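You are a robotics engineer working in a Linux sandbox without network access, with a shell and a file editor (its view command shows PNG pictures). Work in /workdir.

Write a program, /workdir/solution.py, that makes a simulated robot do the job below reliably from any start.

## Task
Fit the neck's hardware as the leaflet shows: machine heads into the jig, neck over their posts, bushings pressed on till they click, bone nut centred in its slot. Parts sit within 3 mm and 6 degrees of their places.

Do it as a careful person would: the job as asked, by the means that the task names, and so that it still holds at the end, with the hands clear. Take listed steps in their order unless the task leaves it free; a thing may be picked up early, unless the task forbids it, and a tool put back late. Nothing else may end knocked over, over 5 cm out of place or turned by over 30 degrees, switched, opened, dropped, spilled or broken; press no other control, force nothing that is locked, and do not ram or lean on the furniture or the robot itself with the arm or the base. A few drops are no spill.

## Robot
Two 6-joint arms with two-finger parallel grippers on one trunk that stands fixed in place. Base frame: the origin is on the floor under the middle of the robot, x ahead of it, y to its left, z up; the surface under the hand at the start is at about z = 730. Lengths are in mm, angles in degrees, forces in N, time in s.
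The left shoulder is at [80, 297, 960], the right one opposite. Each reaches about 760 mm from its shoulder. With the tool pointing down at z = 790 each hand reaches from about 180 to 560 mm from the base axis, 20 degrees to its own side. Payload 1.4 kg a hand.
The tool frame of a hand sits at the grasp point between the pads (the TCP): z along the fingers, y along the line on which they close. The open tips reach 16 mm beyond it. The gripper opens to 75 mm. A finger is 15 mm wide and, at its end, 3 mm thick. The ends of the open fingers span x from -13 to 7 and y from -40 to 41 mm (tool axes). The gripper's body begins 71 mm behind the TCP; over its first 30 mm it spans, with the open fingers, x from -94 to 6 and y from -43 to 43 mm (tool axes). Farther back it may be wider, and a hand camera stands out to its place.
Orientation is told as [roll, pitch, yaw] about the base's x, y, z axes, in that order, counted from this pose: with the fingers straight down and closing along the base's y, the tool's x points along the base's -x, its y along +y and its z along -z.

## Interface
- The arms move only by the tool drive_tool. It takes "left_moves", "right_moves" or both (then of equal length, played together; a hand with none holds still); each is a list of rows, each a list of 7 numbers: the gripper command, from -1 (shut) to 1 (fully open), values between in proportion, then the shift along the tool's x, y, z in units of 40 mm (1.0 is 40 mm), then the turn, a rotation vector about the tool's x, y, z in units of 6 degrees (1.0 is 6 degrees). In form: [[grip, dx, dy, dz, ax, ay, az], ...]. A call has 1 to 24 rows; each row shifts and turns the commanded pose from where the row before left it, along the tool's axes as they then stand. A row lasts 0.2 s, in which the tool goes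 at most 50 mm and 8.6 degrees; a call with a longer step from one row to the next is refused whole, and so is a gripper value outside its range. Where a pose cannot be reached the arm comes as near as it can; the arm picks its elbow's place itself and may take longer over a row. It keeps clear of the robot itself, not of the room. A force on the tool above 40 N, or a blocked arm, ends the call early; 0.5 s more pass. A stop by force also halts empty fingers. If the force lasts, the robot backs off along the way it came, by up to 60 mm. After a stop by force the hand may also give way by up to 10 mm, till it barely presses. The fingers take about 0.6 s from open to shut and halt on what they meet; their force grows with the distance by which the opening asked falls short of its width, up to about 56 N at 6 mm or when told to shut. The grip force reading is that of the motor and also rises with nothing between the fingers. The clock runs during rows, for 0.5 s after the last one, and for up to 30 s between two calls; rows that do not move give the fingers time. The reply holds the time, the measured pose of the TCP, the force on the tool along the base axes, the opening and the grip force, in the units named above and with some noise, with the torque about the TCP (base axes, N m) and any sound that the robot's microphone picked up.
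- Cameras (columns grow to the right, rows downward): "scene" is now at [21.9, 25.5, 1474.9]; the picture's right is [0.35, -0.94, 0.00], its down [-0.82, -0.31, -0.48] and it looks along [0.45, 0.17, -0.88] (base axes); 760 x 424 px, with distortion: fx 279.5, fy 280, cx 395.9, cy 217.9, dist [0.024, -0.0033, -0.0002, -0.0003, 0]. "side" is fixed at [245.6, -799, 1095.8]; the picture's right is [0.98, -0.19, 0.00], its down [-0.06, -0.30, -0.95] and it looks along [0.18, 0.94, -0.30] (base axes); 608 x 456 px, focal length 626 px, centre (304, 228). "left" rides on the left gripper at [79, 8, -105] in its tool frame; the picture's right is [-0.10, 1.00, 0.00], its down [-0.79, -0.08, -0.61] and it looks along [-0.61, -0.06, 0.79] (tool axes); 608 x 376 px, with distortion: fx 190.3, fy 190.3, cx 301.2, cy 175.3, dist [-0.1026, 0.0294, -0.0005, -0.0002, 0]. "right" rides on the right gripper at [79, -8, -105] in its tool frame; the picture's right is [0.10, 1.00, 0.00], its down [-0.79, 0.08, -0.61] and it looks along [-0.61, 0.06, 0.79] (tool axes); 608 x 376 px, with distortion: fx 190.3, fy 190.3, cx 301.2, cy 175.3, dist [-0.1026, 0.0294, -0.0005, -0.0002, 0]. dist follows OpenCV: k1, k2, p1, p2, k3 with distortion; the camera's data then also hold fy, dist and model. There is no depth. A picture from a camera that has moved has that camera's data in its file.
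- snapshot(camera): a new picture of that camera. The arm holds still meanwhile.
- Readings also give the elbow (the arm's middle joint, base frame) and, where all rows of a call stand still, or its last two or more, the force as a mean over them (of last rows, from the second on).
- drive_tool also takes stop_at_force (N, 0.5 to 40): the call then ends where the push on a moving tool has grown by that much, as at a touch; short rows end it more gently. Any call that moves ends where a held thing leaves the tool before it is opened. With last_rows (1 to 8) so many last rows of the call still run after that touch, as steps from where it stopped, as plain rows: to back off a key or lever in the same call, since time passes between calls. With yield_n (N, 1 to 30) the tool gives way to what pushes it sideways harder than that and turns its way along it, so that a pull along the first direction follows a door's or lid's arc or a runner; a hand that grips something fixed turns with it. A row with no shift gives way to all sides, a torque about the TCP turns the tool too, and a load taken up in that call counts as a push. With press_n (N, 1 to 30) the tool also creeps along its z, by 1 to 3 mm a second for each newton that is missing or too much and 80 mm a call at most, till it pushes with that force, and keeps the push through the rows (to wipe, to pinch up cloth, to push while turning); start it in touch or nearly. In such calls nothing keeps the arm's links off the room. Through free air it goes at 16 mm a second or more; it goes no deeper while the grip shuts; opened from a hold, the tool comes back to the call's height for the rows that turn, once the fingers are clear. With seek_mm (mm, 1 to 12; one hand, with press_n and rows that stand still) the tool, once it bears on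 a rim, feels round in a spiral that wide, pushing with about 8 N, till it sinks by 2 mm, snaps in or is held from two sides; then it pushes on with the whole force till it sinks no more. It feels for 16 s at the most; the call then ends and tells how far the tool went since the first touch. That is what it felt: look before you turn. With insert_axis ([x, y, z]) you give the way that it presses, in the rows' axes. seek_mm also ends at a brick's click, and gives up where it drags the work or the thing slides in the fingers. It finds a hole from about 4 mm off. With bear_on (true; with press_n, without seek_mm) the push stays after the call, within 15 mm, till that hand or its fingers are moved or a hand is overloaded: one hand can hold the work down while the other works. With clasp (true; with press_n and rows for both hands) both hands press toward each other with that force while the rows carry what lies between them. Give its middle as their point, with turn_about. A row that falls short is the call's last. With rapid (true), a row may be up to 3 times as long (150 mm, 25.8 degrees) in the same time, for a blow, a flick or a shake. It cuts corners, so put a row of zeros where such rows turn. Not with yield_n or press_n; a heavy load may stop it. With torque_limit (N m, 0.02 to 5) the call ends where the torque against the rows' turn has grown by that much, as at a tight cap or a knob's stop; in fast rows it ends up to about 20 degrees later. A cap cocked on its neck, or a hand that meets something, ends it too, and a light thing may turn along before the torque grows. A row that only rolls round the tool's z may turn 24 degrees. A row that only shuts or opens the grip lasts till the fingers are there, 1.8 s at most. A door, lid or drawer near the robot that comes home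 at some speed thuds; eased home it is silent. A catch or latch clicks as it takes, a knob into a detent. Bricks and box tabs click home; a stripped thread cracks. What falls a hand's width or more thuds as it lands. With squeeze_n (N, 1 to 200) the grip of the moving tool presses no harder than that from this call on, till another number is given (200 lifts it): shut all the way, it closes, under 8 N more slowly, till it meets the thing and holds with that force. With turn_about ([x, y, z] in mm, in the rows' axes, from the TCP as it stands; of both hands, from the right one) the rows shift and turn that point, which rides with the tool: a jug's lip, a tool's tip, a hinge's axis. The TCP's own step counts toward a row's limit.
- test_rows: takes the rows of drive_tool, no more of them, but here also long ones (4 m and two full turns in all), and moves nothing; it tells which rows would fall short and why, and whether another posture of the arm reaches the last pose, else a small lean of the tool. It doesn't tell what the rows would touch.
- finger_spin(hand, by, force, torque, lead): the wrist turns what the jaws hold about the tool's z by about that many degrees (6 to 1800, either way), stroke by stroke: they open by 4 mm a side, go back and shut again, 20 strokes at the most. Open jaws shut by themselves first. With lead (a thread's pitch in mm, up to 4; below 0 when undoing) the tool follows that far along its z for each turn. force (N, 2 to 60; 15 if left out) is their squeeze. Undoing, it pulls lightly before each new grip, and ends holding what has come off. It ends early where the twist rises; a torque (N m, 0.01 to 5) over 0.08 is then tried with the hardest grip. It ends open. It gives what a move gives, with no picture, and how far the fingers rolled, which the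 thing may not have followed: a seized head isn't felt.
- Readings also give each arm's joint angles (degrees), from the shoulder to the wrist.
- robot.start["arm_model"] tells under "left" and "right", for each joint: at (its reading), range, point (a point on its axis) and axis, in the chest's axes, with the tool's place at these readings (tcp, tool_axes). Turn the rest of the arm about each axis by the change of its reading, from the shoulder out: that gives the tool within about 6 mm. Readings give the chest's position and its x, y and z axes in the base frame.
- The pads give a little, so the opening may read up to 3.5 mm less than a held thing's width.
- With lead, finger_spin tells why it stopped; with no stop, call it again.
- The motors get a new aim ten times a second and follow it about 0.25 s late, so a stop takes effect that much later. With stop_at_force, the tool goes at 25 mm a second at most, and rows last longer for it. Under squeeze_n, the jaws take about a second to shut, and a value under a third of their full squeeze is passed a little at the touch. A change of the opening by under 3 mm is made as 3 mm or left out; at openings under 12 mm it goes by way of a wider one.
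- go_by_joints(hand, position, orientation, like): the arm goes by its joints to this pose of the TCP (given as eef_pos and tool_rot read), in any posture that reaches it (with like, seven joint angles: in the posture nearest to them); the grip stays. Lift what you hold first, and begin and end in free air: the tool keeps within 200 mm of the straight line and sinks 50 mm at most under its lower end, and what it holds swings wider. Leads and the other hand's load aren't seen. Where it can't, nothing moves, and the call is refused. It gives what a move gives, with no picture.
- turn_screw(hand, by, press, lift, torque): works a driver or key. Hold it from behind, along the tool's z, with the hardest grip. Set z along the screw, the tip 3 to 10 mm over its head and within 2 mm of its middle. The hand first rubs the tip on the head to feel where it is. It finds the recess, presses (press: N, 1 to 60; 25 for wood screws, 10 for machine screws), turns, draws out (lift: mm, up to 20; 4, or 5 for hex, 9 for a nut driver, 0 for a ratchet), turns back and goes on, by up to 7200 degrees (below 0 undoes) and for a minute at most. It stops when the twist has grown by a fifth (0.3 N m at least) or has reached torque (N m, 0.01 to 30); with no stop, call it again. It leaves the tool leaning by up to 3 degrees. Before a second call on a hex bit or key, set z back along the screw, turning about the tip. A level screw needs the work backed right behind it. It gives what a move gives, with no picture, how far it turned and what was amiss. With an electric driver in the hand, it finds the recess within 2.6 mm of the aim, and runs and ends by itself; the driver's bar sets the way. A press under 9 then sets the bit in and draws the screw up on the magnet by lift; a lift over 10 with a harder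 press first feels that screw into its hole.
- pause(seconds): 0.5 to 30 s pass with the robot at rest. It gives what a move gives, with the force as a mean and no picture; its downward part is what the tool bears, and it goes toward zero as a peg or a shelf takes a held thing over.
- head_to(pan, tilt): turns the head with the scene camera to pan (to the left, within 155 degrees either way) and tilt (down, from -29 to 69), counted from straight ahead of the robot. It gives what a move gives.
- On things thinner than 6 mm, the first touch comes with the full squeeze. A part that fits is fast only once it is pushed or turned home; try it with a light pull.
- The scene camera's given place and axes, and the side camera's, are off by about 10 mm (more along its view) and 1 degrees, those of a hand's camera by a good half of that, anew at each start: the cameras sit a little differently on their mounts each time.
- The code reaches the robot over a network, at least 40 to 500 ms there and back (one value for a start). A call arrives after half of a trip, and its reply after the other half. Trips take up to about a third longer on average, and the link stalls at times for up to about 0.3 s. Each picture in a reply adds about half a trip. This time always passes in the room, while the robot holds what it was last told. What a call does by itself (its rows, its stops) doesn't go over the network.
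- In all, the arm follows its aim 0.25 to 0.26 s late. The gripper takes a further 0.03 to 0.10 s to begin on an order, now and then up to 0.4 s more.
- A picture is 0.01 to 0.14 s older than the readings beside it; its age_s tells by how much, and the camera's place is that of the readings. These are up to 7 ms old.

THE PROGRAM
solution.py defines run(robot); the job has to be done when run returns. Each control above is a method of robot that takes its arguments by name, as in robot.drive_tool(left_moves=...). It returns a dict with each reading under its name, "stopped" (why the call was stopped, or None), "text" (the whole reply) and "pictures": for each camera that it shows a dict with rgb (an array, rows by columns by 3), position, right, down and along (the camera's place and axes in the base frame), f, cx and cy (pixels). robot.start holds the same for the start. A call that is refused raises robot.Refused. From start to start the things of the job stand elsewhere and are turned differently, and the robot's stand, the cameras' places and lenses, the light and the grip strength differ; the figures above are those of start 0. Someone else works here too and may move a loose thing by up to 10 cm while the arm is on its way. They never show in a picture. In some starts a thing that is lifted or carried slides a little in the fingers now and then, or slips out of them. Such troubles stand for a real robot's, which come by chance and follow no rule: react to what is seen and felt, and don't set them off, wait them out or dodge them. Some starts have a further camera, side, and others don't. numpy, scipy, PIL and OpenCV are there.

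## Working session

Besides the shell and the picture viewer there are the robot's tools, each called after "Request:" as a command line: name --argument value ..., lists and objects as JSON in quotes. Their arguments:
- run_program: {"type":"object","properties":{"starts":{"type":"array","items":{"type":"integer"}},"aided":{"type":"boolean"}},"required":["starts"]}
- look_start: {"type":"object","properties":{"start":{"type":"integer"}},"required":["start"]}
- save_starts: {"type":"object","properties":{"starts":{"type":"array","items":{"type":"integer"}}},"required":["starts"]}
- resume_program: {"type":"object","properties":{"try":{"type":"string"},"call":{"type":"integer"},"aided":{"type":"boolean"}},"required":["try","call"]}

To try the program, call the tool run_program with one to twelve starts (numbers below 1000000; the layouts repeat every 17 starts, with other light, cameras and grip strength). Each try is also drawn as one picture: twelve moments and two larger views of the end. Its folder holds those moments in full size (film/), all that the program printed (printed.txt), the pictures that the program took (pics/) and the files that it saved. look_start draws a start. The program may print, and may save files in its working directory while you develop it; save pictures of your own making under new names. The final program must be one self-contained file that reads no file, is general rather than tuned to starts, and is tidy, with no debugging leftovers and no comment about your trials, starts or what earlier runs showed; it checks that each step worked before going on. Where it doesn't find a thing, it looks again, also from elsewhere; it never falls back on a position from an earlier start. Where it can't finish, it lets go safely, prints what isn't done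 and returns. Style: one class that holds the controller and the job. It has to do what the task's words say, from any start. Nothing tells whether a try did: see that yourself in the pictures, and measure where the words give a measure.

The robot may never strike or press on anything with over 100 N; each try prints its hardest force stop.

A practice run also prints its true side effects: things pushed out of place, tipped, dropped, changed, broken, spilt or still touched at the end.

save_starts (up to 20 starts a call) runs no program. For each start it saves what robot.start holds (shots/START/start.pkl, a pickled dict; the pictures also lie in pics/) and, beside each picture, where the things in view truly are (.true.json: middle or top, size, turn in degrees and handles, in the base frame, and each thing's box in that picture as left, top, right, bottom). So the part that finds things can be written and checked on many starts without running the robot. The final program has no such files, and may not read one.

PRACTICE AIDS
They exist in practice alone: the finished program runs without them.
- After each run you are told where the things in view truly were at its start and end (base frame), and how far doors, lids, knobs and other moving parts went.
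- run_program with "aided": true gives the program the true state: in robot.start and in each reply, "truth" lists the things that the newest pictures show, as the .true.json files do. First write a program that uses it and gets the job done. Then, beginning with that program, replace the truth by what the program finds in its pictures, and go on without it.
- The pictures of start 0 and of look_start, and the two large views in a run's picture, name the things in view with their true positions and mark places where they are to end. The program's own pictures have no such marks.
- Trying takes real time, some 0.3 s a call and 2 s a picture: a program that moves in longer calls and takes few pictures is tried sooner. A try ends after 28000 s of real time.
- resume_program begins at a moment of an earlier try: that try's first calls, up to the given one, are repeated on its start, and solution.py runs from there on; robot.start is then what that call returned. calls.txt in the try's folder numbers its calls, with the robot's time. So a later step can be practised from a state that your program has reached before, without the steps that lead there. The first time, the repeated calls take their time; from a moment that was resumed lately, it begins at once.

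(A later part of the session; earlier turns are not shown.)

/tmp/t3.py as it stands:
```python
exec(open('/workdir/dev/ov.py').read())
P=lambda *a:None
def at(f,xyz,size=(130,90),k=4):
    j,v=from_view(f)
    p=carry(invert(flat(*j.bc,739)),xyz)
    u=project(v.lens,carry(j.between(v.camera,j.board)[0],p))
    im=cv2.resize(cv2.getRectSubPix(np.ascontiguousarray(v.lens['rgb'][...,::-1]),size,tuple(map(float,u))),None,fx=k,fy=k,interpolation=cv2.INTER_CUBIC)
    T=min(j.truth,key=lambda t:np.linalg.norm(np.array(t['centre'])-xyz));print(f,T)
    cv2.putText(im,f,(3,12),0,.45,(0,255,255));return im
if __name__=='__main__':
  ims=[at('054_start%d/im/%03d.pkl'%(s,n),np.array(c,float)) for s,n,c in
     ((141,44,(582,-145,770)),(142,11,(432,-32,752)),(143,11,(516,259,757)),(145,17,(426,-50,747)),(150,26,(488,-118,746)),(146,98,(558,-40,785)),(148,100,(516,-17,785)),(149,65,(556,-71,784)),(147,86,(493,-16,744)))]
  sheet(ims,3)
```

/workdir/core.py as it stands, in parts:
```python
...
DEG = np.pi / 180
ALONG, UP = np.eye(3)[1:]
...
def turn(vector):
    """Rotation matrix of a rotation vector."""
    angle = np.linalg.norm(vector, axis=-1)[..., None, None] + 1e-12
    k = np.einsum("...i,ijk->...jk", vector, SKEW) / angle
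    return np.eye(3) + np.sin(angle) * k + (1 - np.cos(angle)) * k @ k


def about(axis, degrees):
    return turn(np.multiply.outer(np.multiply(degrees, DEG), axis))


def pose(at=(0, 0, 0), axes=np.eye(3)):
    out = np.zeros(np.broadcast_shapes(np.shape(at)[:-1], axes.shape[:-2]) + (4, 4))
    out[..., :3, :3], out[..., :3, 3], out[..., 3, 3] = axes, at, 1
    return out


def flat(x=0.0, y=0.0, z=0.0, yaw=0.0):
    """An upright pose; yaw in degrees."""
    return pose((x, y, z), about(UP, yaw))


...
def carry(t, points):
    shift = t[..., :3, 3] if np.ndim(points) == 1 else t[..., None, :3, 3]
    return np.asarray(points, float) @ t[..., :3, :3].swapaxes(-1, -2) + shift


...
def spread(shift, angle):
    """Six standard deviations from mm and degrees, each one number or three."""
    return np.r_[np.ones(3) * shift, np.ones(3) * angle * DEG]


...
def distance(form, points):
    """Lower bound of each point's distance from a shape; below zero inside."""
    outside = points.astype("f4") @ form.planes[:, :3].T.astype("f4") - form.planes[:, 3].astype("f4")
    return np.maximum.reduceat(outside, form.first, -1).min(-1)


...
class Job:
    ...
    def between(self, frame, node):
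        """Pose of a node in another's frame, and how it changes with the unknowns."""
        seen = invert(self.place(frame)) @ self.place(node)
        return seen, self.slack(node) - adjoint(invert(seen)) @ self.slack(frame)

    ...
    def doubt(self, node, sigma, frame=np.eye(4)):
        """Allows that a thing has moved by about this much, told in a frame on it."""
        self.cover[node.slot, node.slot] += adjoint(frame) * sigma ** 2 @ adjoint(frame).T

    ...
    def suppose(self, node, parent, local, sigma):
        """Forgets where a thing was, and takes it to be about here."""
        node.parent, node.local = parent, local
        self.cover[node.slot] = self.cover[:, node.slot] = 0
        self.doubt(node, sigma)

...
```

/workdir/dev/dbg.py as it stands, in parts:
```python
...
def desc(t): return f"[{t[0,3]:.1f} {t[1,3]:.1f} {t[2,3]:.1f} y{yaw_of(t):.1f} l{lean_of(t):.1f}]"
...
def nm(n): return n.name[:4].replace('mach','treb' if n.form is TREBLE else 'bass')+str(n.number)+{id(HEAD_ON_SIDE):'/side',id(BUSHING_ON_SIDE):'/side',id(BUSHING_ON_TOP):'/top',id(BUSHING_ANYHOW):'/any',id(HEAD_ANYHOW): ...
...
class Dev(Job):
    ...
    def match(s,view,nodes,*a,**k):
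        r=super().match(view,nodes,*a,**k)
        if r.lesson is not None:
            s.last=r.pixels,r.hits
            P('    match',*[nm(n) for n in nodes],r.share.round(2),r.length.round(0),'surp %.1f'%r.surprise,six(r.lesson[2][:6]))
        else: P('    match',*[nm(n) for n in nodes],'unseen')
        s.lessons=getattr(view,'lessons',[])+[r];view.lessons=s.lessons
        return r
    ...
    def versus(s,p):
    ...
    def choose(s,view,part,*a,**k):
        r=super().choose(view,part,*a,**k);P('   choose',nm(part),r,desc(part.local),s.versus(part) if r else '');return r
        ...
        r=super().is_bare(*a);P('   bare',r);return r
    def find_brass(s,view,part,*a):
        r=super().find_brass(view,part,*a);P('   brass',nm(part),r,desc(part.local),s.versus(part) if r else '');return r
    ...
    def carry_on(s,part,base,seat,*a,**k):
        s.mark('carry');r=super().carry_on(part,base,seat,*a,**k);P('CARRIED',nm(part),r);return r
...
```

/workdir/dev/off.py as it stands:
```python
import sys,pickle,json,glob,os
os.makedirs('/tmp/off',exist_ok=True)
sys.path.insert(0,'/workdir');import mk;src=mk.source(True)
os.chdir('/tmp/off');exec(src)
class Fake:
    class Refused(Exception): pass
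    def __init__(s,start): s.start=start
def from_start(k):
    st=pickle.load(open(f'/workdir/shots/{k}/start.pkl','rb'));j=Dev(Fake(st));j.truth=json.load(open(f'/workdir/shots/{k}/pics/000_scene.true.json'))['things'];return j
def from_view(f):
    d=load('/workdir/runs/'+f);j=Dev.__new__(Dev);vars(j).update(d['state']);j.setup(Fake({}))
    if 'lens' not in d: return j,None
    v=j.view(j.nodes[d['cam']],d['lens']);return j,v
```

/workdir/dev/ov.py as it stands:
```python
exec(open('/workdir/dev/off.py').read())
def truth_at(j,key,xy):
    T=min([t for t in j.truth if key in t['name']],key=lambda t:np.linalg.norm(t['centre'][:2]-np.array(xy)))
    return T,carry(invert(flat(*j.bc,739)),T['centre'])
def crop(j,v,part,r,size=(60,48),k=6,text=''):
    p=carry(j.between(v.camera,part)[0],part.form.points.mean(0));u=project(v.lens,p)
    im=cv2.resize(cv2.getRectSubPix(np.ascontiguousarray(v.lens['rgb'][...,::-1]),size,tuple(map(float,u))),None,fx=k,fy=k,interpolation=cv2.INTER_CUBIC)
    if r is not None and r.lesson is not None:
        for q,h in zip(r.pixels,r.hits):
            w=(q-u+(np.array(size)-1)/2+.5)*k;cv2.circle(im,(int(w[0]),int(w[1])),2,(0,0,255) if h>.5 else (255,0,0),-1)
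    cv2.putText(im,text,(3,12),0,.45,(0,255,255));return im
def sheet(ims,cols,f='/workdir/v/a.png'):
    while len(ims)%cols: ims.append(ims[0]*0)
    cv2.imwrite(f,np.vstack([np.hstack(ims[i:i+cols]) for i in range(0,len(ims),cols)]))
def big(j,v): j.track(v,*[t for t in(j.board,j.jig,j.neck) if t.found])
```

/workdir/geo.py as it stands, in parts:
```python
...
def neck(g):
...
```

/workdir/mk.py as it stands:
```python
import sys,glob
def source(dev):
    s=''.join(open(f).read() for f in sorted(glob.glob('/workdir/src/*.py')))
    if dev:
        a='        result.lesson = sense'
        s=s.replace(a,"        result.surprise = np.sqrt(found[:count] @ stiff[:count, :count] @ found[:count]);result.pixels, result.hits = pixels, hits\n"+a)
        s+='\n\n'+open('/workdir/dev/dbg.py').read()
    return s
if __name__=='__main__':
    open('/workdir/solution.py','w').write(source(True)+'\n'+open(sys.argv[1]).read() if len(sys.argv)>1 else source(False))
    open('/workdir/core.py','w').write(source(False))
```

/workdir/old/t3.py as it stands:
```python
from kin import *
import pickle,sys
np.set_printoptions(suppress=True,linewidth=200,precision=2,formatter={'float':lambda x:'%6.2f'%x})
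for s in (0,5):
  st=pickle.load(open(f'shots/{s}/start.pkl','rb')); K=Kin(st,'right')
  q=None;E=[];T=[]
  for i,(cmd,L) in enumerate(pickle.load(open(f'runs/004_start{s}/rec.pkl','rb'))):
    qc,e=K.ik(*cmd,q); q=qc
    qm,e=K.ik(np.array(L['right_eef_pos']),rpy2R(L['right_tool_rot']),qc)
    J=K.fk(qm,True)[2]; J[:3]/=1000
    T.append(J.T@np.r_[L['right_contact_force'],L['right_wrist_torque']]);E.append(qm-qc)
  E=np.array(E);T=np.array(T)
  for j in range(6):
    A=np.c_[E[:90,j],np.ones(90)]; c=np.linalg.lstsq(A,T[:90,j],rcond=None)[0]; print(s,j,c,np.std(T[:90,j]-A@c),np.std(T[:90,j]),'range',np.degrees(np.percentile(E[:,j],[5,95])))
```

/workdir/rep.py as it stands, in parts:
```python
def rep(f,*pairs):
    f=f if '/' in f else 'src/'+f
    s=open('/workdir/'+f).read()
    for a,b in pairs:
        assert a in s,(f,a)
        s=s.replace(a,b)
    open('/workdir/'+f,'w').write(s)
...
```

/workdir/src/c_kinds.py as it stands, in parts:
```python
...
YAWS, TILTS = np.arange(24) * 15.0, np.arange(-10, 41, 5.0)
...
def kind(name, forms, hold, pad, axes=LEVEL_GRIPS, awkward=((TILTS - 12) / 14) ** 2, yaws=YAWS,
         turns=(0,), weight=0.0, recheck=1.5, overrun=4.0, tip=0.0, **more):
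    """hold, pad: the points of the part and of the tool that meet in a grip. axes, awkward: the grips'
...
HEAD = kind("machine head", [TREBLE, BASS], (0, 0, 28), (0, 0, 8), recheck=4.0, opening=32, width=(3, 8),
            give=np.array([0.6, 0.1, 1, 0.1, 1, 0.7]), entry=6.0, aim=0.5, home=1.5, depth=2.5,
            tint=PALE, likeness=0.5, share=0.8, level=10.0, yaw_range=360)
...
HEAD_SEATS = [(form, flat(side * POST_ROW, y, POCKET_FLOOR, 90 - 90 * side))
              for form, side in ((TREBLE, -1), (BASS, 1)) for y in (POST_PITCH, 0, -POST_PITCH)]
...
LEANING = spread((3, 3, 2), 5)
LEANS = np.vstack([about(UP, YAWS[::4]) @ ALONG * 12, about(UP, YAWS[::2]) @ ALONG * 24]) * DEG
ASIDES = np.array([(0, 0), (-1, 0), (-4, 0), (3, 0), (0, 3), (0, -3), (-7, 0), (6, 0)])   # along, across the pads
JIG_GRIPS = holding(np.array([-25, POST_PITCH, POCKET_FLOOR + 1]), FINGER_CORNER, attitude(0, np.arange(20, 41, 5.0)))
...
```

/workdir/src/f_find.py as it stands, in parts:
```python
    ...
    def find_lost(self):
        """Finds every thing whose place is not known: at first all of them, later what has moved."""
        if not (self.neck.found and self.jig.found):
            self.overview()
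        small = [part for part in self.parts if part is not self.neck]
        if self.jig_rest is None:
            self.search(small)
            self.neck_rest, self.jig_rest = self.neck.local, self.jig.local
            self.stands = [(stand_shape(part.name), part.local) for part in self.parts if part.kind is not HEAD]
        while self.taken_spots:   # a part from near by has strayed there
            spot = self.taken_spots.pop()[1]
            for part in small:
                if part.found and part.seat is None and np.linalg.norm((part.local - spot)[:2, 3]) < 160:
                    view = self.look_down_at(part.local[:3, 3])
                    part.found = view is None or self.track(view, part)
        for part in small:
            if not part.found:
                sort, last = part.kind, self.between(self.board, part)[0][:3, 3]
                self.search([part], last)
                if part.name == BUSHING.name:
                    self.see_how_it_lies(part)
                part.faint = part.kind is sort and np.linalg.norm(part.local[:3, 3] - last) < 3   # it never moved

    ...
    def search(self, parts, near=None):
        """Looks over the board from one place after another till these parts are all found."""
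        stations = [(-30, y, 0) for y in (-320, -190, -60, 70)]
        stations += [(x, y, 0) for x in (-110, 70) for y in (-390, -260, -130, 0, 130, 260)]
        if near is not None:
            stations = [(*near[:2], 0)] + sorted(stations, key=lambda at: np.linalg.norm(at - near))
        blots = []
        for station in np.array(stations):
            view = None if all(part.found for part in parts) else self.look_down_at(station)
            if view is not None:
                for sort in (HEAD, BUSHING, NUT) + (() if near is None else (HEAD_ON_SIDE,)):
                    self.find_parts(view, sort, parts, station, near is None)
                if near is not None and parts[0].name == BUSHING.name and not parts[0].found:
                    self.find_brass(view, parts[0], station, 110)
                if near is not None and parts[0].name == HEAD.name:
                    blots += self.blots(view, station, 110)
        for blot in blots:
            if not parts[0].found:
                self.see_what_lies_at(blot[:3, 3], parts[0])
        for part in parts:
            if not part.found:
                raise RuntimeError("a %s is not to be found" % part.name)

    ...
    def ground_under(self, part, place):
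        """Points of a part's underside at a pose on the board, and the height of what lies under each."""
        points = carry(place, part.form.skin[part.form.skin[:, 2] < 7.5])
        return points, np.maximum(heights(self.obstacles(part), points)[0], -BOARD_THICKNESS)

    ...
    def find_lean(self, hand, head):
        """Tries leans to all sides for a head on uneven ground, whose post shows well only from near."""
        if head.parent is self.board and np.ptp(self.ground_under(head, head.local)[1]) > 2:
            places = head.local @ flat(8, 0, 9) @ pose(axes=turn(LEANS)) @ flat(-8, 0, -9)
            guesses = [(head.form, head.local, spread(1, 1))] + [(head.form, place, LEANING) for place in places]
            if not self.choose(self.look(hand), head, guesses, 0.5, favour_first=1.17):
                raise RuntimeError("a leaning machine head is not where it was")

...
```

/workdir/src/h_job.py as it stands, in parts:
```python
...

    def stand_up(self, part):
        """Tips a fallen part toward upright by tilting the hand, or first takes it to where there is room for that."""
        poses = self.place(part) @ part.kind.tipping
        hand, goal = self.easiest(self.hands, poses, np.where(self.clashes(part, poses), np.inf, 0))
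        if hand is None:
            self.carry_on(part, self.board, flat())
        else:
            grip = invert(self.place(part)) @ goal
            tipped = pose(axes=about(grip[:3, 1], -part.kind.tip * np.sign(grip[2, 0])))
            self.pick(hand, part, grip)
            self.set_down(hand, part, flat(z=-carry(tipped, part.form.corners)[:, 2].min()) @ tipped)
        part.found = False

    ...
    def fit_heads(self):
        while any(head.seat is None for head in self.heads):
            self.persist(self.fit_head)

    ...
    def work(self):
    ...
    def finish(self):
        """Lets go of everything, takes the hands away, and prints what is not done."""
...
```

```bash
cd /workdir && grep -nE "LANDED|DROPPED" runs/054_start141/log.txt; awk '/^VIEW 44 /,/^VIEW 47 /' runs/054_start141/log.txt | grep -vE "^    moved" | cut -c1-170 | head -70; cat > /tmp/t5.py <<'EOF'
exec(open('/tmp/t3.py').read().split("if __name__")[0])
ims=[at('054_start%d/im/%03d.pkl'%(s,n),np.array(c,float)) for s,n,c in
     ((141,44,(582,-145,770)),(141,45,(582,-145,770)),(142,11,(432,-32,752)),(147,86,(493,-16,744)))]
sheet(ims,2)
EOF
python /tmp/t5.py
```

```text
179:DROPPED treb11 row 7 [73.6 -206.0 54.4 y-179.9 l0.2]
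189:LANDED treb11 view 10 err [61.1 32.9 52.1] true treb [440.0, -141.0, 760.0] y154.0 l12
444:DROPPED bass10 row 12 [117.3 -245.6 64.1 y-0.3 l0.2]
454:LANDED bass10 view 44 err [-4.8 -2.2 51.4] true bass [582.0, -145.0, 770.0] y-90.0 l22
VIEW 44 right t=362.2 call=173 cpu=45 [531.9 -152.7 856.8 y15 t15]
    match boar5 jig6 neck7 [0.95 0.88 0.  ] [ 461. 1922.    0.] surp 1.1 [ 1.14 -0.88  0.12 -0.02 -0.08 -0.15]
LANDED bass10 view 44 err [-4.8 -2.2 51.4] true bass [582.0, -145.0, 770.0] y-90.0 l22
    match treb10 [0.36] [65.] surp 0.9 [ 1.42 -0.04 -0.9   2.01 -1.66  2.98]
    match bass10 [0.36] [61.] surp 1.1 [ 3.06 -0.04 -0.87  0.69 -2.28 -2.3 ]
    match treb10 [0.42] [51.] surp 1.1 [ 1.24  1.22 -1.42  2.88 -2.33  2.68]
    match bass10 [0.35] [48.] surp 0.9 [ 1.5   1.38 -0.72  1.44  1.16  0.31]
    match treb10 [0.49] [59.] surp 2.3 [ 2.79  1.45 -2.01  1.91  3.46  4.57]
    match bass10 [0.45] [62.] surp 1.8 [ 3.08  1.71 -2.58  2.24  0.1   0.13]
   choose bass10 False [159.9 -251.3 2.2 y149.3 l20.0] 
    match treb10 [0.46] [93.] surp 0.7 [-1.04  0.97 -0.1   2.19  1.83  1.16]
    match bass10 [0.37] [106.] surp 1.6 [-4.62  0.68  0.16  0.78  4.99 -2.01]
    match treb10 [0.54] [113.] surp 1.1 [-2.83  0.57 -0.45 -0.09  2.91  1.46]
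    match bass10 [0.57] [112.] surp 1.9 [-3.42  0.08 -0.01 -0.3   7.63 -2.99]
    match treb10 [0.56] [105.] surp 1.7 [-2.62  1.13 -1.52 -0.46 -4.11  1.84]
    match bass10 [0.56] [110.] surp 1.4 [-3.32  0.28 -1.14 -0.89 -0.04 -3.19]
   choose bass10 False [106.8 -279.4 25.1 y-82.4 l20.0] 
    match treb10 [0.35] [81.] surp 3.3 [  3.3    0.81  -2.03   2.2   -8.98 -13.1 ]
    match bass10 [0.58] [84.] surp 0.4 [ 0.03  0.58 -0.05  2.07 -0.6  -0.28]
    match treb10 [0.42] [68.] surp 3.5 [  5.53  -0.08  -3.77   2.42 -11.95 -10.25]
    match bass10 [0.52] [68.] surp 1.6 [ 2.79  0.07 -2.66  0.37 -6.71  3.09]
    match treb10 [0.42] [54.] surp 3.5 [ 6.65 -0.33 -4.29 -0.28 -2.71 -9.83]
    match bass10 [0.68] [48.] surp 2.8 [ 4.59  0.87 -2.89  3.61  2.63  3.4 ]
   choose bass10 False [163.0 -248.0 0.1 y173.0 l20.0] 
    match treb10 [0.43] [123.] surp 1.0 [-1.63  2.08  0.9   1.1  -0.23 -0.1 ]
    match bass10 [0.33] [116.] surp 3.4 [ 0.27  2.66  0.02  2.19 -2.75 14.27]
    match treb10 [0.44] [124.] surp 1.0 [ 1.64  2.63  0.02  2.2  -0.71 -3.1 ]
    match bass10 [0.48] [121.] surp 3.2 [ 1.25  3.    0.51  5.52 -2.99 12.73]
    match treb10 [0.42] [109.] surp 1.5 [ 3.    2.01 -1.29  0.27 -0.12 -4.45]
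    match bass10 [0.33] [113.] surp 2.6 [ 3.4   2.27 -0.86  1.56 -1.93  9.82]
   choose bass10 False [39.2 -214.8 22.5 y-97.6 l20.0] 
    match treb10 [0.26] [113.] surp 3.2 [-2.84 -5.18  1.04 -2.03  8.   -8.56]
    match bass10 [0.38] [123.] surp 1.5 [-0.55 -3.72  0.93 -2.59  5.01  3.01]
    match treb10 [0.3] [91.] surp 2.2 [-1.69 -6.5   0.52 -2.76  1.7  -1.34]
    match bass10 [0.47] [111.] surp 1.5 [-0.65 -4.88 -0.38 -2.16 -0.08  3.84]
    match treb10 [0.33] [119.] surp 1.1 [-1.49 -0.24 -1.03 -2.75 -2.85 -0.89]
    match bass10 [0.42] [96.] surp 2.1 [-1.97 -6.54 -1.   -2.48 -1.65  3.12]
   choose bass10 False [37.1 -218.6 25.1 y73.5 l20.0] 
    match treb10 [0.27] [143.] surp 1.3 [-0.55 -1.89  1.34 -1.35  5.18  3.07]
    match bass10 [0.49] [128.] surp 1.7 [-1.34 -2.57  0.89 -2.86  6.15 -3.36]
    match treb10 [0.31] [146.] surp 1.1 [-1.51 -2.15 -0.18  1.05  0.95  3.9 ]
    match bass10 [0.48] [135.] surp 1.5 [-0.93 -2.83 -0.29 -0.35 -1.72 -3.52]
    match treb10 [0.33] [127.] surp 1.5 [-2.49 -3.16 -0.94 -1.54 -1.83  3.15]
    match bass10 [0.42] [117.] surp 2.3 [-1.45 -4.48 -1.66 -2.55 -4.13 -4.39]
   choose bass10 False [38.7 -218.3 24.3 y81.8 l20.0] 
    match treb10 [0.21] [138.] surp 2.2 [-2.59 -5.79 -0.1  -3.37 -2.72 -1.53]
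    match bass10 [0.13] [139.] surp 0.8 [-1.06  0.52  0.85  0.6   0.13  2.75]
    match treb10 [0.22] [151.] surp 1.4 [-2.11 -3.65 -0.36 -0.8   0.27  3.51]
    match bass10 [0.21] [146.] surp 2.0 [ 4.47  3.96 -2.39  0.51 -3.87 -4.55]
    match treb10 [0.26] [151.] surp 1.1 [ 1.45 -2.58 -1.43 -0.6  -0.13  1.77]
    match bass10 [0.13] [154.] surp 2.9 [ 2.08  6.28 -0.75  3.01 -0.12  7.29]
   choose bass10 False [64.2 -307.8 13.2 y129.2 l20.0] 
    match treb10 [0.45] [97.] surp 1.2 [-2.21  1.03  0.22  1.68  5.25 -1.31]
    match bass10 [0.25] [98.] surp 1.1 [-3.06  0.22  0.39  0.66  3.55 -1.65]
    match treb10 [0.49] [94.] surp 1.2 [-2.33  1.16 -0.75  3.66  0.7  -2.23]
    match bass10 [0.48] [95.] surp 1.9 [-3.86  0.42  0.05  3.43  6.83 -1.19]
    match treb10 [0.46] [98.] surp 1.7 [-2.04  1.08 -1.43  5.34 -3.79 -1.28]
    match bass10 [0.47] [97.] surp 1.8 [-3.59  0.08 -0.85  4.22  2.24 -2.96]
   choose bass10 False [107.7 -279.2 23.8 y-76.1 l20.0] 
    match bass10/side [0.28] [182.] surp 2.8 [-2.14  0.49 -0.03 -0.   -0.01 13.42]
    match bass10/side [0.28] [184.] surp 2.5 [-2.04 -0.52 -0.02  0.   -0.01 11.01]
    match bass10/side [0.13] [184.] surp 0.8 [-1.65 -1.29 -0.01  0.   -0.01 -2.43]
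    match bass10/side [0.13] [184.] surp 0.6 [-1.17 -1.05 -0.01  0.   -0.01 -1.72]
   choose bass10/side False [41.3 -220.3 23.0 y-15.0 l0.0] 
    match bass10/side [0.28] [182.] surp 2.8 [-2.14  0.49 -0.03 -0.   -0.01 13.42]
    match bass10/side [0.28] [184.] surp 2.5 [-2.04 -0.52 -0.02  0.   -0.01 11.01]
    match bass10/side [0.13] [184.] surp 0.8 [-1.65 -1.29 -0.01  0.   -0.01 -2.43]
    match bass10/side [0.13] [184.] surp 0.6 [-1.17 -1.05 -0.01  0.   -0.01 -1.72]
   choose bass10/side False [41.3 -220.3 23.0 y-15.0 l0.0] 
    match bass10/side [0.5] [80.] surp 1.9 [-4.96  0.48 -0.06 -0.01 -0.01  4.48]
054_start141/im/044.pkl {'name': 'bass machine head', 'centre': [582.0, -145.0, 770.0], 'size': [24.0, 50.0, 37.0], 'yaw': -90.0, 'tilt': 22, 'foot_top_z': [743.0, 796.0]}
054_start141/im/045.pkl {'name': 'bass machine head', 'centre': [582.0, -145.0, 770.0], 'size': [24.0, 50.0, 37.0], 'yaw': -90.0, 'tilt': 22, 'foot_top_z': [743.0, 796.0]}
054_start142/im/011.pkl {'name': 'treble machine head', 'centre': [432.0, -32.0, 752.0], 'size': [24.0, 50.0, 37.0], 'yaw': -22.0, 'tilt': 90, 'foot_top_z': [739.0, 766.0]}
054_start147/im/086.pkl {'name': 'brass bushing', 'centre': [493.0, -16.0, 744.0], 'size': [15.0, 15.0, 10.0], 'yaw': 77.0, 'tilt': 0, 'foot_top_z': [739.0, 749.0]}
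```

View /workdir/v/a.png

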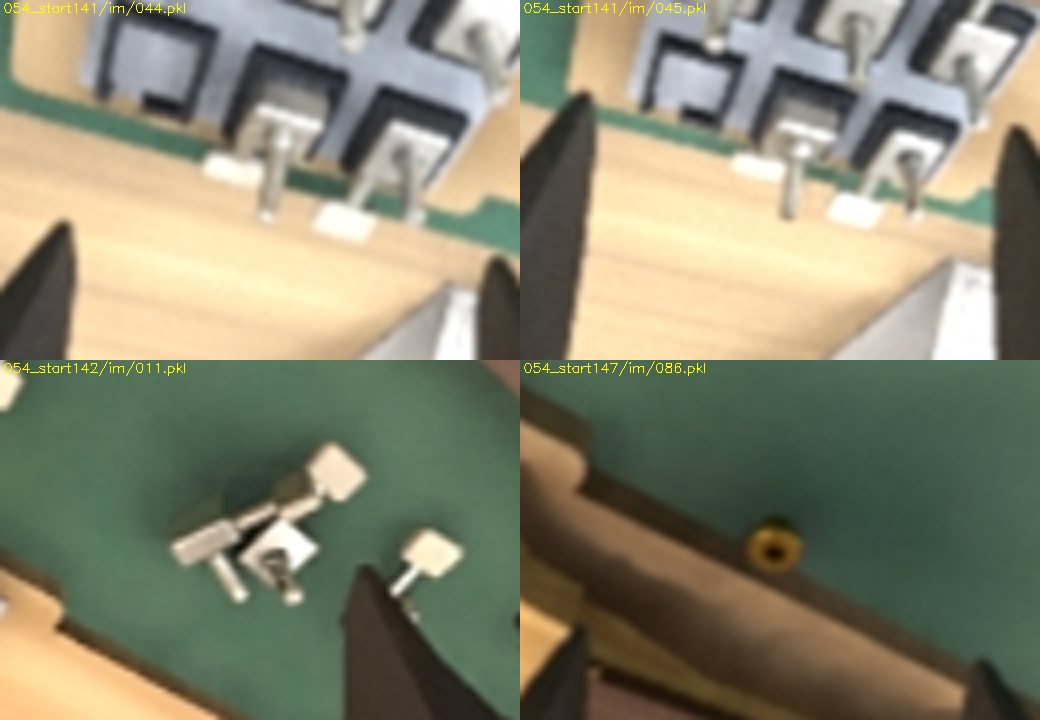

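```bash
cd /workdir && cat > /tmp/t6.py <<'EOF'
exec(open('/workdir/dev/ov.py').read())
import time
P=lambda *a:None
ims=[]
def attempt(j,v,h,form,seat,shifts):
    place=j.between(j.board,j.jig)[0]@seat;h.form=form;h.kind=HEAD;G=[]
    for sh in shifts:
      for p in place@flat(*sh)@flat(8,0,9)@pose(axes=turn(np.vstack([np.zeros(3),LEANS])))@flat(-8,0,-9):
        pts,g=j.ground_under(h,p);G.append((form,flat(z=(g-pts[:,2]).max())@p,LEANING))
    t=time.time();res=[]
    for f,p,s in G:
        j.suppose(h,j.board,p,np.zeros(6));j.doubt(h,s,pose(f.points.mean(0)));r=j.match(v,[h]);res.append((r.share[0]*r.length[0]**.4,r.share[0],r.length[0],p,r))
    res.sort(key=lambda x:-x[0])
    print([(round(a[1],2),round(a[2])) for a in res[:5]],desc(res[0][3]),'%.1fs'%(time.time()-t))
    r=j.choose(v,h,G,0.5);print('   ',r,desc(h.local),j.versus(h))
    ims.append(crop(j,v,h,j.match(v,[h]),(80,70),4));h.found=False
for n in (44,45,46):
    j,v=from_view('054_start141/im/%03d.pkl'%n);big(j,v)
    h=[p for p in j.heads if not p.found][0]
    for form,seat in HEAD_SEATS:
        if all(o.seat is not seat for o in j.heads): print(n,seat[:2,3]);attempt(j,v,h,form,seat,[(0,0)])
sheet(ims,3)
EOF
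python /tmp/t6.py
```

```text
44 [21.  0.]
[(np.float64(0.94), 68), (np.float64(0.93), 66), (np.float64(0.92), 68), (np.float64(0.92), 67), (np.float64(0.92), 65)] [114.4 -243.2 19.8 y0.1 l24.0] 2.0s
    True [115.7 -243.7 19.5 y0.4 l20.2] err [-0.8 -0.4  0.4] true bass [582.0, -145.0, 770.0] y-90.0 l22
44 [ 21. -37.]
[(np.float64(0.5), 92), (np.float64(0.43), 119), (np.float64(0.42), 122), (np.float64(0.6), 49), (np.float64(0.39), 119)] [118.4 -278.5 20.1 y-0.5 l12.0] 2.1s
    True [113.6 -279.9 17.8 y2.9 l11.7] err [-11.  -38.9   7. ] true bass [582.0, -145.0, 770.0] y-90.0 l22
45 [21.  0.]
[(np.float64(0.88), 51), (np.float64(0.82), 55), (np.float64(0.72), 73), (np.float64(0.71), 72), (np.float64(0.73), 67)] [114.8 -244.8 23.3 y-2.2 l24.0] 2.0s
    True [113.0 -245.6 22.2 y-0.1 l20.4] err [-3.7 -1.   3.3] true bass [582.0, -145.0, 770.0] y-90.0 l22
45 [ 21. -37.]
[(np.float64(0.58), 84), (np.float64(0.56), 81), (np.float64(0.79), 34), (np.float64(0.55), 53), (np.float64(0.44), 75)] [116.6 -281.8 20.5 y-0.5 l12.0] 2.4s
    True [111.1 -282.4 17.8 y-0.8 l6.6] err [-11.3 -37.5   5.8] true bass [582.0, -145.0, 770.0] y-90.0 l22
46 [21.  0.]
[(np.float64(0.94), 71), (np.float64(0.94), 71), (np.float64(0.96), 63), (np.float64(0.96), 61), (np.float64(0.9), 65)] [116.5 -241.7 20.5 y0.6 l12.0] 2.2s
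    True [113.0 -241.8 22.8 y0.2 l19.9] err [-3.8  0.1  3.7] true bass [582.0, -145.0, 770.0] y-90.0 l22
46 [ 21. -37.]
[(np.float64(0.68), 100), (np.float64(0.61), 114), (np.float64(0.54), 116), (np.float64(0.61), 84), (np.float64(0.52), 116)] [114.8 -281.8 23.3 y-2.2 l24.0] 2.4s
    True [108.9 -277.0 16.6 y-2.2 l8.9] err [-10.7 -33.5   1.8] true bass [582.0, -145.0, 770.0] y-90.0 l22
```

View /workdir/v/a.png

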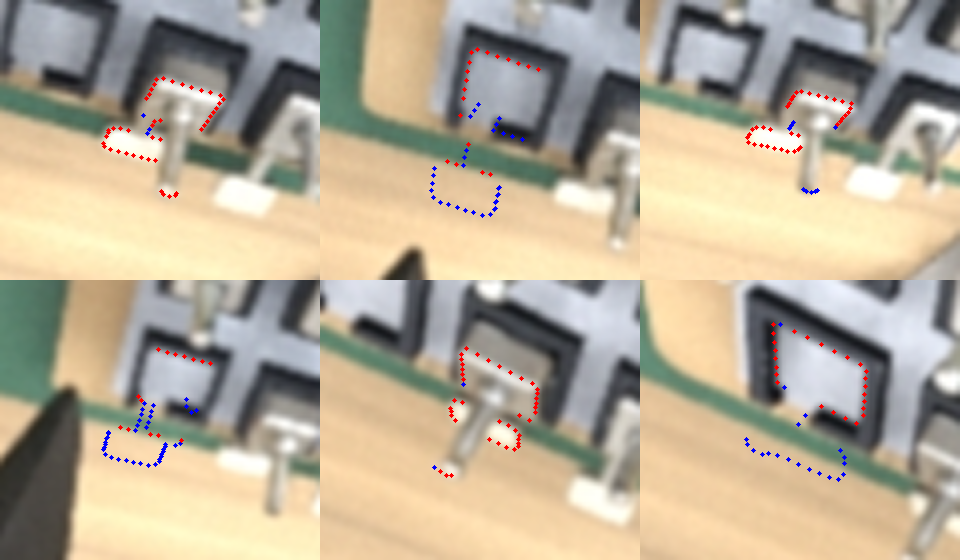

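```bash
cd /workdir && cat > /tmp/e.py <<'EOF'
import sys;sys.path.insert(0,'/workdir')
from rep import *
f='src/f_find.py'
rep(f,
("""                if near is not None and parts[0].name == HEAD.name:
                    blots""","""                if near is not None and parts[0].name == HEAD.name and not parts[0].found:
                    self.find_at_pocket(view, parts[0], station)
                    blots"""),
("""            places = head.local @ flat(8, 0, 9) @ pose(axes=turn(LEANS)) @ flat(-8, 0, -9)
            guesses = [(head.form, head.local, spread(1, 1))] + [(head.form, place, LEANING) for place in places]
""","""            guesses = [(head.form, head.local, spread(1, 1))] + [(head.form, at, LEANING) for at in head.local @ LEANS]
"""),
("""    def find_brass(""",'''    def find_at_pocket(self, view, head, point):
        """Tries leans to all sides for a head that may have fallen onto an empty pocket's rim near a point."""
        for form, seat in HEAD_SEATS:
            place = self.between(self.board, self.jig)[0] @ seat
            if (np.linalg.norm((place[:3, 3] - point)[:2]) < 30 and not head.found
                    and all(other.seat is not seat for other in self.heads)):
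                head.form, guesses = form, []
                for leaning in place @ LEANS:
                    points, ground = self.ground_under(head, leaning)
                    guesses.append((form, flat(z=(ground - points[:, 2]).max()) @ leaning, LEANING))
                self.choose(view, head, guesses, 0.85)

    def find_brass('''),
("""                part.faint = part.kind is sort""","""                part.opening = part.kind.opening
                part.faint = part.kind is sort"""))
rep('src/c_kinds.py',("""LEANS = np.vstack([about(UP, YAWS[::4]) @ ALONG * 12, about(UP, YAWS[::2]) @ ALONG * 24]) * DEG
""","""LEAN_TURNS = np.vstack([about(UP, YAWS[::4]) @ ALONG * 12, about(UP, YAWS[::2]) @ ALONG * 24]) * DEG
LEANS = flat(8, 0, 9) @ pose(axes=turn(LEAN_TURNS)) @ flat(-8, 0, -9)
"""))
rep('src/h_job.py',("""        if hand is None:
            self.carry_on(part, self.board, flat())
""","""        if hand is None:
            self.carry_on(self.first_to_move(part), self.board, flat(), keep_clear=[(part.form, part.local)])
"""),
("""    def stand_up(self, part):""",'''    def first_to_move(self, part):
        """A fallen part itself or, if even narrowed fingers had no room, a standing one that hems it in."""
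        for other in self.parts if part.opening < part.kind.opening else ():
            if (other.seat is None and other is not self.neck and not other.kind.tip
                    and distance(other.form, carry(self.between(other, part)[0], part.form.points)).min() < 10):
                return other
        return part

    def stand_up(self, part):'''))
EOF
python /tmp/e.py; python mk.py dev/y2.py; awk 'length>120' core.py; sed -n '/^class Dev/,$p' dev/dbg.py | tail -12 >/dev/null
for s in 141 142 143 145 146 148 149 150; do echo "== $s"; grep -E "^(MARK|DROPPED|LANDED|TROUBLE)" runs/054_start$s/log.txt | tail -4 | cut -c1-140; done
```

```text
== 141
TROUBLE dropped call 168 view 43
MARK trouble call=168 t=354.6
LANDED bass10 view 44 err [-4.8 -2.2 51.4] true bass [582.0, -145.0, 770.0] y-90.0 l22
MARK end call=201 t=474.6
== 142
MARK carry call=50 t=133.1
MARK stand call=50 t=133.1
MARK carry call=50 t=133.1
MARK end call=50 t=133.1
== 143
TROUBLE dropped call 39 view 9
MARK trouble call=39 t=78.6
LANDED treb12 view 10 err [-17.5  89.7  63.9] true treb [516.0, 259.0, 757.0] y-21.0 l0
MARK end call=70 t=165.5
== 145
TROUBLE dropped call 60 view 16
MARK trouble call=60 t=125.4
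LANDED treb13 view 17 err [ -2.3 -31.1  47.4] true treb [453.0, -109.0, 772.0] y-89.0 l0
MARK end call=90 t=223.4
== 146
TROUBLE dropped call 369 view 97
MARK trouble call=369 t=761.5
LANDED bush19 view 98 err [  3.9 -17.6  38.7] true bras [558.0, -40.0, 785.0] y90.0 l67
MARK end call=401 t=824.3
== 148
TROUBLE dropped call 417 view 99
MARK trouble call=417 t=868.1
LANDED bush16 view 100 err [ -4.4 -12.8  35.6] true bras [516.0, -17.0, 785.0] y70.0 l67
MARK end call=450 t=934.5
== 149
TROUBLE dropped call 236 view 64
MARK trouble call=236 t=427.0
LANDED bush20 view 65 err [ 31.1 -32.4  42.5] true bras [556.0, -71.0, 784.0] y-71.0 l180
MARK end call=268 t=471.5
== 150
TROUBLE dropped call 90 view 25
MARK trouble call=90 t=190.1
LANDED treb13 view 26 err [ -2.6 -33.9  52.8] true treb [537.0, -145.0, 772.0] y-90.0 l0
MARK end call=119 t=293.2
```

```bash
cd /workdir && grep -E "^MARK (trouble|stand)" runs/054_start142/log.txt | head -3; cat > dev/r3.py <<'EOF'
CAND={354.6:'054_start141/im/c168.pkl',133.1:'054_start142/im/c50.pkl',78.6:'054_start143/im/c39.pkl',125.4:'054_start145/im/c60.pkl',761.5:'054_start146/im/c369.pkl',868.1:'054_start148/im/c417.pkl',427.0:'054_start149/im/c236.pkl',190.1:'054_start150/im/c90.pkl'}
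MAXSEARCH=14
MAXTROUBLE=10
_run=run
def run(robot):
    global RESUME
    RESUME=CAND[min(CAND,key=lambda t:abs(t-robot.start['time_s']))];_run(robot)
def script(j):
    j.troubles=j.searches=0
    for p in j.parts: p.opening=p.kind.opening
    if j.neck.seat is None: j.fit_heads()
    else: j.work()
    j.finish();P('FINISHED')
EOF
python mk.py dev/r3.py
```

```text
MARK trouble call=34 t=84.0
MARK stand call=50 t=133.1
MARK stand call=50 t=133.1
```

Request:
resume_program --try "054_start145" --call 60 --aided true

```text
start 145: the program ran to its end; ended at 3160 s after 680 calls; force stops 0; side effects: none; picture: runs/055_start145/film.png
truly, at the start (base frame, mm): maple guitar neck middle [276.0, 97.0, 765.0], turned -90.0 degrees; treble machine head middle [370.0, 27.0, 757.0], turned -86.0 degrees; treble machine head middle [370.0, -24.0, 757.0], turned -95.0 degrees; treble machine head middle [370.0, -79.0, 757.0], turned -88.0 degrees; bass machine head middle [375.0, -135.0, 757.0], turned 138.0 degrees; bass machine head middle [280.0, -285.0, 753.0], turned 172.0 degrees; bass machine head middle [357.0, -235.0, 757.0], turned -74.0 degrees; bone string nut middle [373.0, 220.0, 752.0], turned -90.0 degrees; brass bushing middle [352.0, 162.0, 752.0], turned 90.0 degrees; brass bushing middle [352.0, 122.0, 752.0], turned 90.0 degrees; brass bushing middle [352.0, 82.0, 752.0], turned 90.0 degrees; brass bushing middle [394.0, 162.0, 752.0], turned 90.0 degrees; brass bushing middle [394.0, 122.0, 752.0], turned 90.0 degrees; brass bushing middle [394.0, 82.0, 752.0], turned 90.0 degrees; green job board middle [394.0, 100.0, 741.0], turned -90.0 degrees; headstock jig middle [490.0, 106.0, 758.0], turned -90.0 degrees
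truly, at the end (base frame, mm): maple guitar neck middle [276.0, 97.0, 765.0], turned -90.0 degrees; treble machine head middle [368.0, -126.0, 758.0], turned -150.0 degrees; treble machine head middle [370.0, -24.0, 757.0], turned -95.0 degrees; treble machine head middle [453.0, -109.0, 772.0], turned -89.0 degrees; bass machine head middle [379.0, -127.0, 757.0], turned 119.0 degrees; bass machine head middle [280.0, -285.0, 753.0], turned 172.0 degrees; bass machine head middle [357.0, -235.0, 757.0], turned -74.0 degrees; bone string nut middle [373.0, 220.0, 752.0], turned -90.0 degrees; brass bushing middle [352.0, 162.0, 752.0], turned 90.0 degrees; brass bushing middle [352.0, 122.0, 752.0], turned 90.0 degrees; brass bushing middle [352.0, 82.0, 752.0], turned 90.0 degrees; brass bushing middle [394.0, 162.0, 752.0], turned 90.0 degrees; brass bushing middle [394.0, 122.0, 752.0], turned 90.0 degrees; brass bushing middle [394.0, 82.0, 752.0], turned 90.0 degrees; white power plug middle [532.0, -414.0, 736.0], turned 91.0 degrees; yellow power plug middle [493.0, -449.0, 736.0], turned 92.0 degrees
gave up 'too much trouble: a machine head is not to be found'
```

```bash
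cd /workdir; grep -E "MARK|PLAN|TROUBLE|STANDUP|SETDOWN|SEARCH|choose.*True|bare|brass|blot|GAVE|fingers|release|!!" runs/055_start145/log.txt | cut -c1-170 | head -70
```

```text
   release treb13 on boar5 [72.7 -238.1 61.8 y180.0 l0.2] w 0.0
    fingers 32 -> 32.0
SEARCH [  72.69 -238.11   61.8 ]
   blots [31.6 -156.2 0.0 y-171.3 l0.0]
   blots [28.0 -161.8 0.0 y-179.1 l0.0]
   blots [30.1 -156.9 0.0 y-168.9 l0.0]
   blots [29.1 -156.9 0.0 y-170.5 l0.0]
   blots [30.9 -156.7 0.0 y-170.7 l0.0]
MARK stand call=129 t=362.6
STANDUP bass13/any [30.9 -156.7 0.0 y-170.7 l0.0] err [-17.2  -7.3  10.5] true treb [426.0, -50.0, 747.0] y118.0 l120
    fingers 0 -> 9.8
SETDOWN bass13/any [432.0 -51.8 779.9 y10 t35]
   bare True
   release bass13/any on boar5 [-16.6 -238.6 11.6 y-165.1 l9.0] w 9.8
    fingers 42 -> 41.7
SEARCH [ -16.58 -238.59    5.56]
TROUBLE a machine head is not to be found call 207 view 56
MARK trouble call=207 t=621.3
SEARCH [-44.23 125.12  17.5 ]
TROUBLE a machine head is not to be found call 266 view 73
MARK trouble call=266 t=947.2
SEARCH [ 131.43 -508.17   -9.  ]
TROUBLE a machine head is not to be found call 323 view 90
MARK trouble call=323 t=1338.2
SEARCH [-44.33 125.2   17.5 ]
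TROUBLE a machine head is not to be found call 384 view 107
MARK trouble call=384 t=1697.5
SEARCH [ 141.31 -502.56   -9.  ]
TROUBLE a machine head is not to be found call 441 view 124
MARK trouble call=441 t=1978.3
SEARCH [-45.7  125.19  17.5 ]
TROUBLE a machine head is not to be found call 499 view 141
MARK trouble call=499 t=2156.7
SEARCH [ 131.35 -508.18   -9.  ]
TROUBLE a machine head is not to be found call 557 view 158
MARK trouble call=557 t=2347.7
SEARCH [-39.64 123.07  17.5 ]
TROUBLE a machine head is not to be found call 620 view 175
MARK trouble call=620 t=2569.8
SEARCH [ 142.67 -507.83   -9.  ]
TROUBLE a machine head is not to be found call 680 view 192
MARK trouble call=680 t=2880.2
SEARCH [-45.57 125.22  17.5 ]
TROUBLE a machine head is not to be found call 740 view 209
MARK trouble call=740 t=3159.9
GAVE UP  in script
    if s.troubles>=globals().get('MAXTROUBLE',99): raise KeyError('too much trouble: %s'%e)
MARK end call=740 t=3159.9
```

```bash
cd /workdir && grep -E "FOUND|PLAN|TROUBLE|DROPPED|release" runs/054_start145/log.txt | cut -c1-170; awk '/^STANDUP/,/^VIEW 42 /' runs/055_start145/log.txt | grep -vE "^    (moved|match (treb|bass))" | cut -c1-170 | head -60; cat > /tmp/t7.py <<'EOF'
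exec(open('/workdir/dev/ov.py').read())
j,v=from_view('055_start145/im/c129.pkl')
for p in j.heads: print(nm(p),p.found,desc(j.between(j.board,p)[0]))
EOF
python /tmp/t7.py
```

```text
FOUND jig6 [95.8 -243.3 -0.1 y-0.0 l0.0] not shown
FOUND neck7 [-117.9 -243.0 14.1 y-0.0 l0.0] err [0.1 0.2 0.5] true mapl [276.0, 97.0, 765.0] y-90.0 l0
FOUND nut8 [-21.1 119.9 8.0 y-0.1 l0.0] err [-0.1 -0.1  0. ] true bone [373.0, 220.0, 752.0] y-90.0 l0
FOUND bass9 [-53.4 -336.7 -0.0 y16.0 l0.0] err [-0.5  0.8  0.5] true bass [357.0, -235.0, 757.0] y-74.0 l0
FOUND bass10 [-7.6 -225.0 -0.0 y-131.5 l0.0] err [-0.7 -0.6  0.5] true bass [375.0, -135.0, 757.0] y138.0 l0
FOUND treb11 [-8.5 -176.3 0.0 y-177.2 l0.0] err [-0.4 -0.   0.5] true treb [370.0, -79.0, 757.0] y-88.0 l0
FOUND treb12 [-8.2 -123.2 -0.0 y174.4 l0.0] err [-0.3  0.3  0.5] true treb [370.0, -24.0, 757.0] y-95.0 l0
FOUND treb13 [-8.3 -71.8 0.0 y-176.0 l0.0] err [-0.2 -2.   0.5] true treb [370.0, 27.0, 757.0] y-86.0 l0
FOUND bass14 [-108.4 -363.3 1.5 y-99.4 l19.5] err [ 0.8  1.  -0.3] true bass [280.0, -285.0, 753.0] y172.0 l21
FOUND bush15 [-42.3 -19.5 8.0 y-0.0 l0.0] err [-0.3 -1.5 -0. ] true bras [352.0, 82.0, 752.0] y90.0 l0
FOUND bush16 [-42.7 60.6 8.0 y0.0 l0.0] err [-0.7 -1.4 -0. ] true bras [352.0, 162.0, 752.0] y90.0 l0
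FOUND bush17 [-0.7 60.7 8.0 y-0.0 l0.0] err [-0.7 -1.3 -0. ] true bras [394.0, 162.0, 752.0] y90.0 l0
FOUND bush18 [-42.4 20.8 8.0 y0.0 l0.0] err [-0.4 -1.2 -0. ] true bras [352.0, 122.0, 752.0] y90.0 l0
FOUND bush19 [-0.3 -19.4 8.0 y0.0 l0.0] err [-0.3 -1.4 -0. ] true bras [394.0, 82.0, 752.0] y90.0 l0
FOUND bush20 [-0.4 20.7 8.0 y-0.0 l0.0] err [-0.4 -1.3 -0. ] true bras [394.0, 122.0, 752.0] y90.0 l0
PLAN treb11 [400.1 -72.7 739.9 y-176.9 l0.0] right from [398.3 -73.8 775.6 y33 t15] to jig6 [481.7 -103.4 790.5 y30 t15] cpu 0.8
   release treb11 on jig6 [-21.9 37.0 15.1 y-180.0 l0.4] w 4.7
PLAN treb13 [398.9 32.7 739.5 y-175.7 l0.0] right from [397.1 31.5 775.2 y34 t15] to jig6 [481.2 -139.6 790.0 y30 t15] cpu 0.8
DROPPED treb13 row 9 [72.7 -238.1 61.8 y180.0 l0.2]
TROUBLE dropped call 60 view 16
   release treb13 on boar5 [72.7 -238.1 61.8 y180.0 l0.2] w 0.0
STANDUP bass13/any [30.9 -156.7 0.0 y-170.7 l0.0] err [-17.2  -7.3  10.5] true treb [426.0, -50.0, 747.0] y118.0 l120
VIEW 35 right t=377.7 call=132 cpu=159 [431.5 -53.1 809.9 y10 t35]
    match boar5 jig6 neck7 [0.88 0.97 0.  ] [ 307. 1528.    0.] surp 1.7 [ 1.31 -1.45 -0.39 -0.06  0.08 -0.1 ]
      bass13/any True [30.9 -156.7 0.0 y-170.7 l0.0] err [-17.2  -7.3  10.5] true treb [426.0, -50.0, 747.0] y118.0 l120
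VIEW 36 right t=380.9 call=134 cpu=160 [437.1 -47.7 775.2 y9 t37]
    match boar5 jig6 neck7 [0.95 0.97 0.  ] [ 142. 1238.    0.] surp 0.7 [ 0.43 -0.45  0.2  -0.03  0.08 -0.  ]
      bass13/any True [30.9 -156.7 0.0 y-170.7 l0.0] err [-17.2  -7.3  10.5] true treb [426.0, -50.0, 747.0] y118.0 l120
    trim 0.7 -> [-0.18 -0.09] yaw -0.00 1 kicks [1.2 1.3 1.2 1.1 1.3 1.2]
   in hand bass13/any [1.98 0.05 1.01]
    fingers 0 -> 9.8
VIEW 37 right t=390.7 call=140 cpu=161 [432.2 -51.5 780.2 y10 t35]
    match boar5 jig6 neck7 [1.   0.97 0.  ] [ 160. 1304.    0.] surp 0.5 [0.14 0.32 0.3  0.03 0.01 0.02]
SETDOWN bass13/any [432.0 -51.8 779.9 y10 t35]
VIEW 38 right t=395.3 call=143 cpu=162 [383.0 -137.7 788.9 y16 t24]
    match boar5 jig6 neck7 [0.96 0.99 0.89] [307. 747. 962.] surp 0.9 [ 1.18 -0.1  -0.02 -0.   -0.06 -0.09]
VIEW 39 right t=395.3 call=144 cpu=162 [382.3 -137.6 788.9 y16 t24]
   bare True
   release bass13/any on boar5 [-16.6 -238.6 11.6 y-165.1 l9.0] w 9.8
    fingers 42 -> 41.7
   set down [388.1 -135.2 792.4 y16 t26]
SEARCH [ -16.58 -238.59    5.56]
VIEW 40 right t=410.9 call=151 cpu=163 [400.1 -129.3 860.0 y30 t-5]
    match boar5 jig6 neck7 [1.   0.98 0.82] [ 646. 1037.  668.] surp 0.9 [-1.02 -0.3  -0.64 -0.08  0.08  0.1 ]
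   choose bass13 False [52.4 -184.2 15.2 y-104.4 l20.0] 
   choose bass13 False [50.6 -182.9 14.8 y-97.4 l20.0] 
   choose bass13 False [-10.9 -229.7 40.1 y-148.2 l20.0] 
   choose bass13 False [-41.0 -231.9 8.9 y-1.5 l20.0] 
   choose bass13 False [-41.7 -233.7 9.9 y-16.8 l20.0] 
   choose bass13 False [121.8 -180.6 14.9 y-112.8 l20.0] 
   choose bass13 False [129.6 -180.1 10.5 y-104.2 l20.0] 
   choose bass13 False [-39.0 -131.4 12.2 y-164.7 l20.0] 
   choose bass13/side False [-39.4 -134.3 8.1 y-22.5 l0.0] 
   choose bass13/side False [-39.4 -134.3 8.1 y-22.5 l0.0] 
   choose bass13/side False [-26.3 -331.6 8.1 y-165.0 l0.0] 
   choose bass13/side False [-26.3 -331.6 8.1 y-165.0 l0.0] 
   choose bass13/side False [-40.8 -137.6 8.1 y-22.5 l0.0] 
   choose bass13/side False [-40.8 -137.6 8.1 y-22.5 l0.0] 
   choose bass13/side False [38.9 -218.3 23.0 y-7.5 l0.0] 
   choose bass13/side False [38.9 -218.3 23.0 y-7.5 l0.0] 
VIEW 41 right t=431.0 call=155 cpu=180 [377.9 -83.5 858.9 y30 t0]
    match boar5 jig6 neck7 [1.   0.97 0.76] [ 670. 1086.  773.] surp 1.6 [ 1.47 -0.65  0.09  0.07  0.01 -0.21]
   choose bass13 False [-16.9 -221.5 40.0 y-148.2 l20.0] 
   choose bass13 False [-16.8 -129.7 13.8 y-14.2 l20.0] 
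   choose bass13 False [-14.0 -223.0 33.9 y-157.5 l20.0] 
   choose bass13 False [-7.8 -241.3 9.7 y155.8 l20.0] 
   choose bass13 False [-40.9 -232.6 9.4 y-1.7 l20.0] 
   choose bass13 False [-8.0 -244.5 9.5 y148.2 l20.0] 
   choose bass13 False [62.5 -241.7 19.2 y-98.8 l20.0] 
   choose bass13 False [-76.2 -137.0 3.8 y6.2 l20.0] 
   choose bass13/side False [-10.8 -235.7 9.8 y82.5 l0.0] 
   choose bass13/side False [-10.8 -235.7 9.8 y82.5 l0.0] 
   choose bass13/side False [-9.2 -246.6 4.6 y-97.5 l0.0] 
   choose bass13/side False [-7.2 -247.0 0.0 y-97.5 l0.0] 
   choose bass13/side False [-130.6 -84.4 39.0 y90.0 l0.0] 
   choose bass13/side False [-130.6 -84.4 39.0 y90.0 l0.0] 
   choose bass13/side False [-129.3 -116.2 39.1 y90.0 l0.0] 
   choose bass13/side False [-129.3 -116.2 39.1 y90.0 l0.0] 
VIEW 42 right t=447.0 call=158 cpu=193 [388.0 -214.6 857.4 y15 t-5]
bass9 True [-53.3 -336.5 -0.0 y16.0 l0.0]
bass10 True [-7.5 -224.7 -0.0 y-131.5 l0.0]
treb11 True [75.2 -206.3 14.8 y180.0 l0.0]
treb12 True [-8.2 -123.1 -0.0 y174.4 l0.0]
bass13/any True [30.9 -156.7 0.0 y-170.7 l0.0]
bass14 True [-108.4 -363.3 1.5 y-99.4 l19.5]
```

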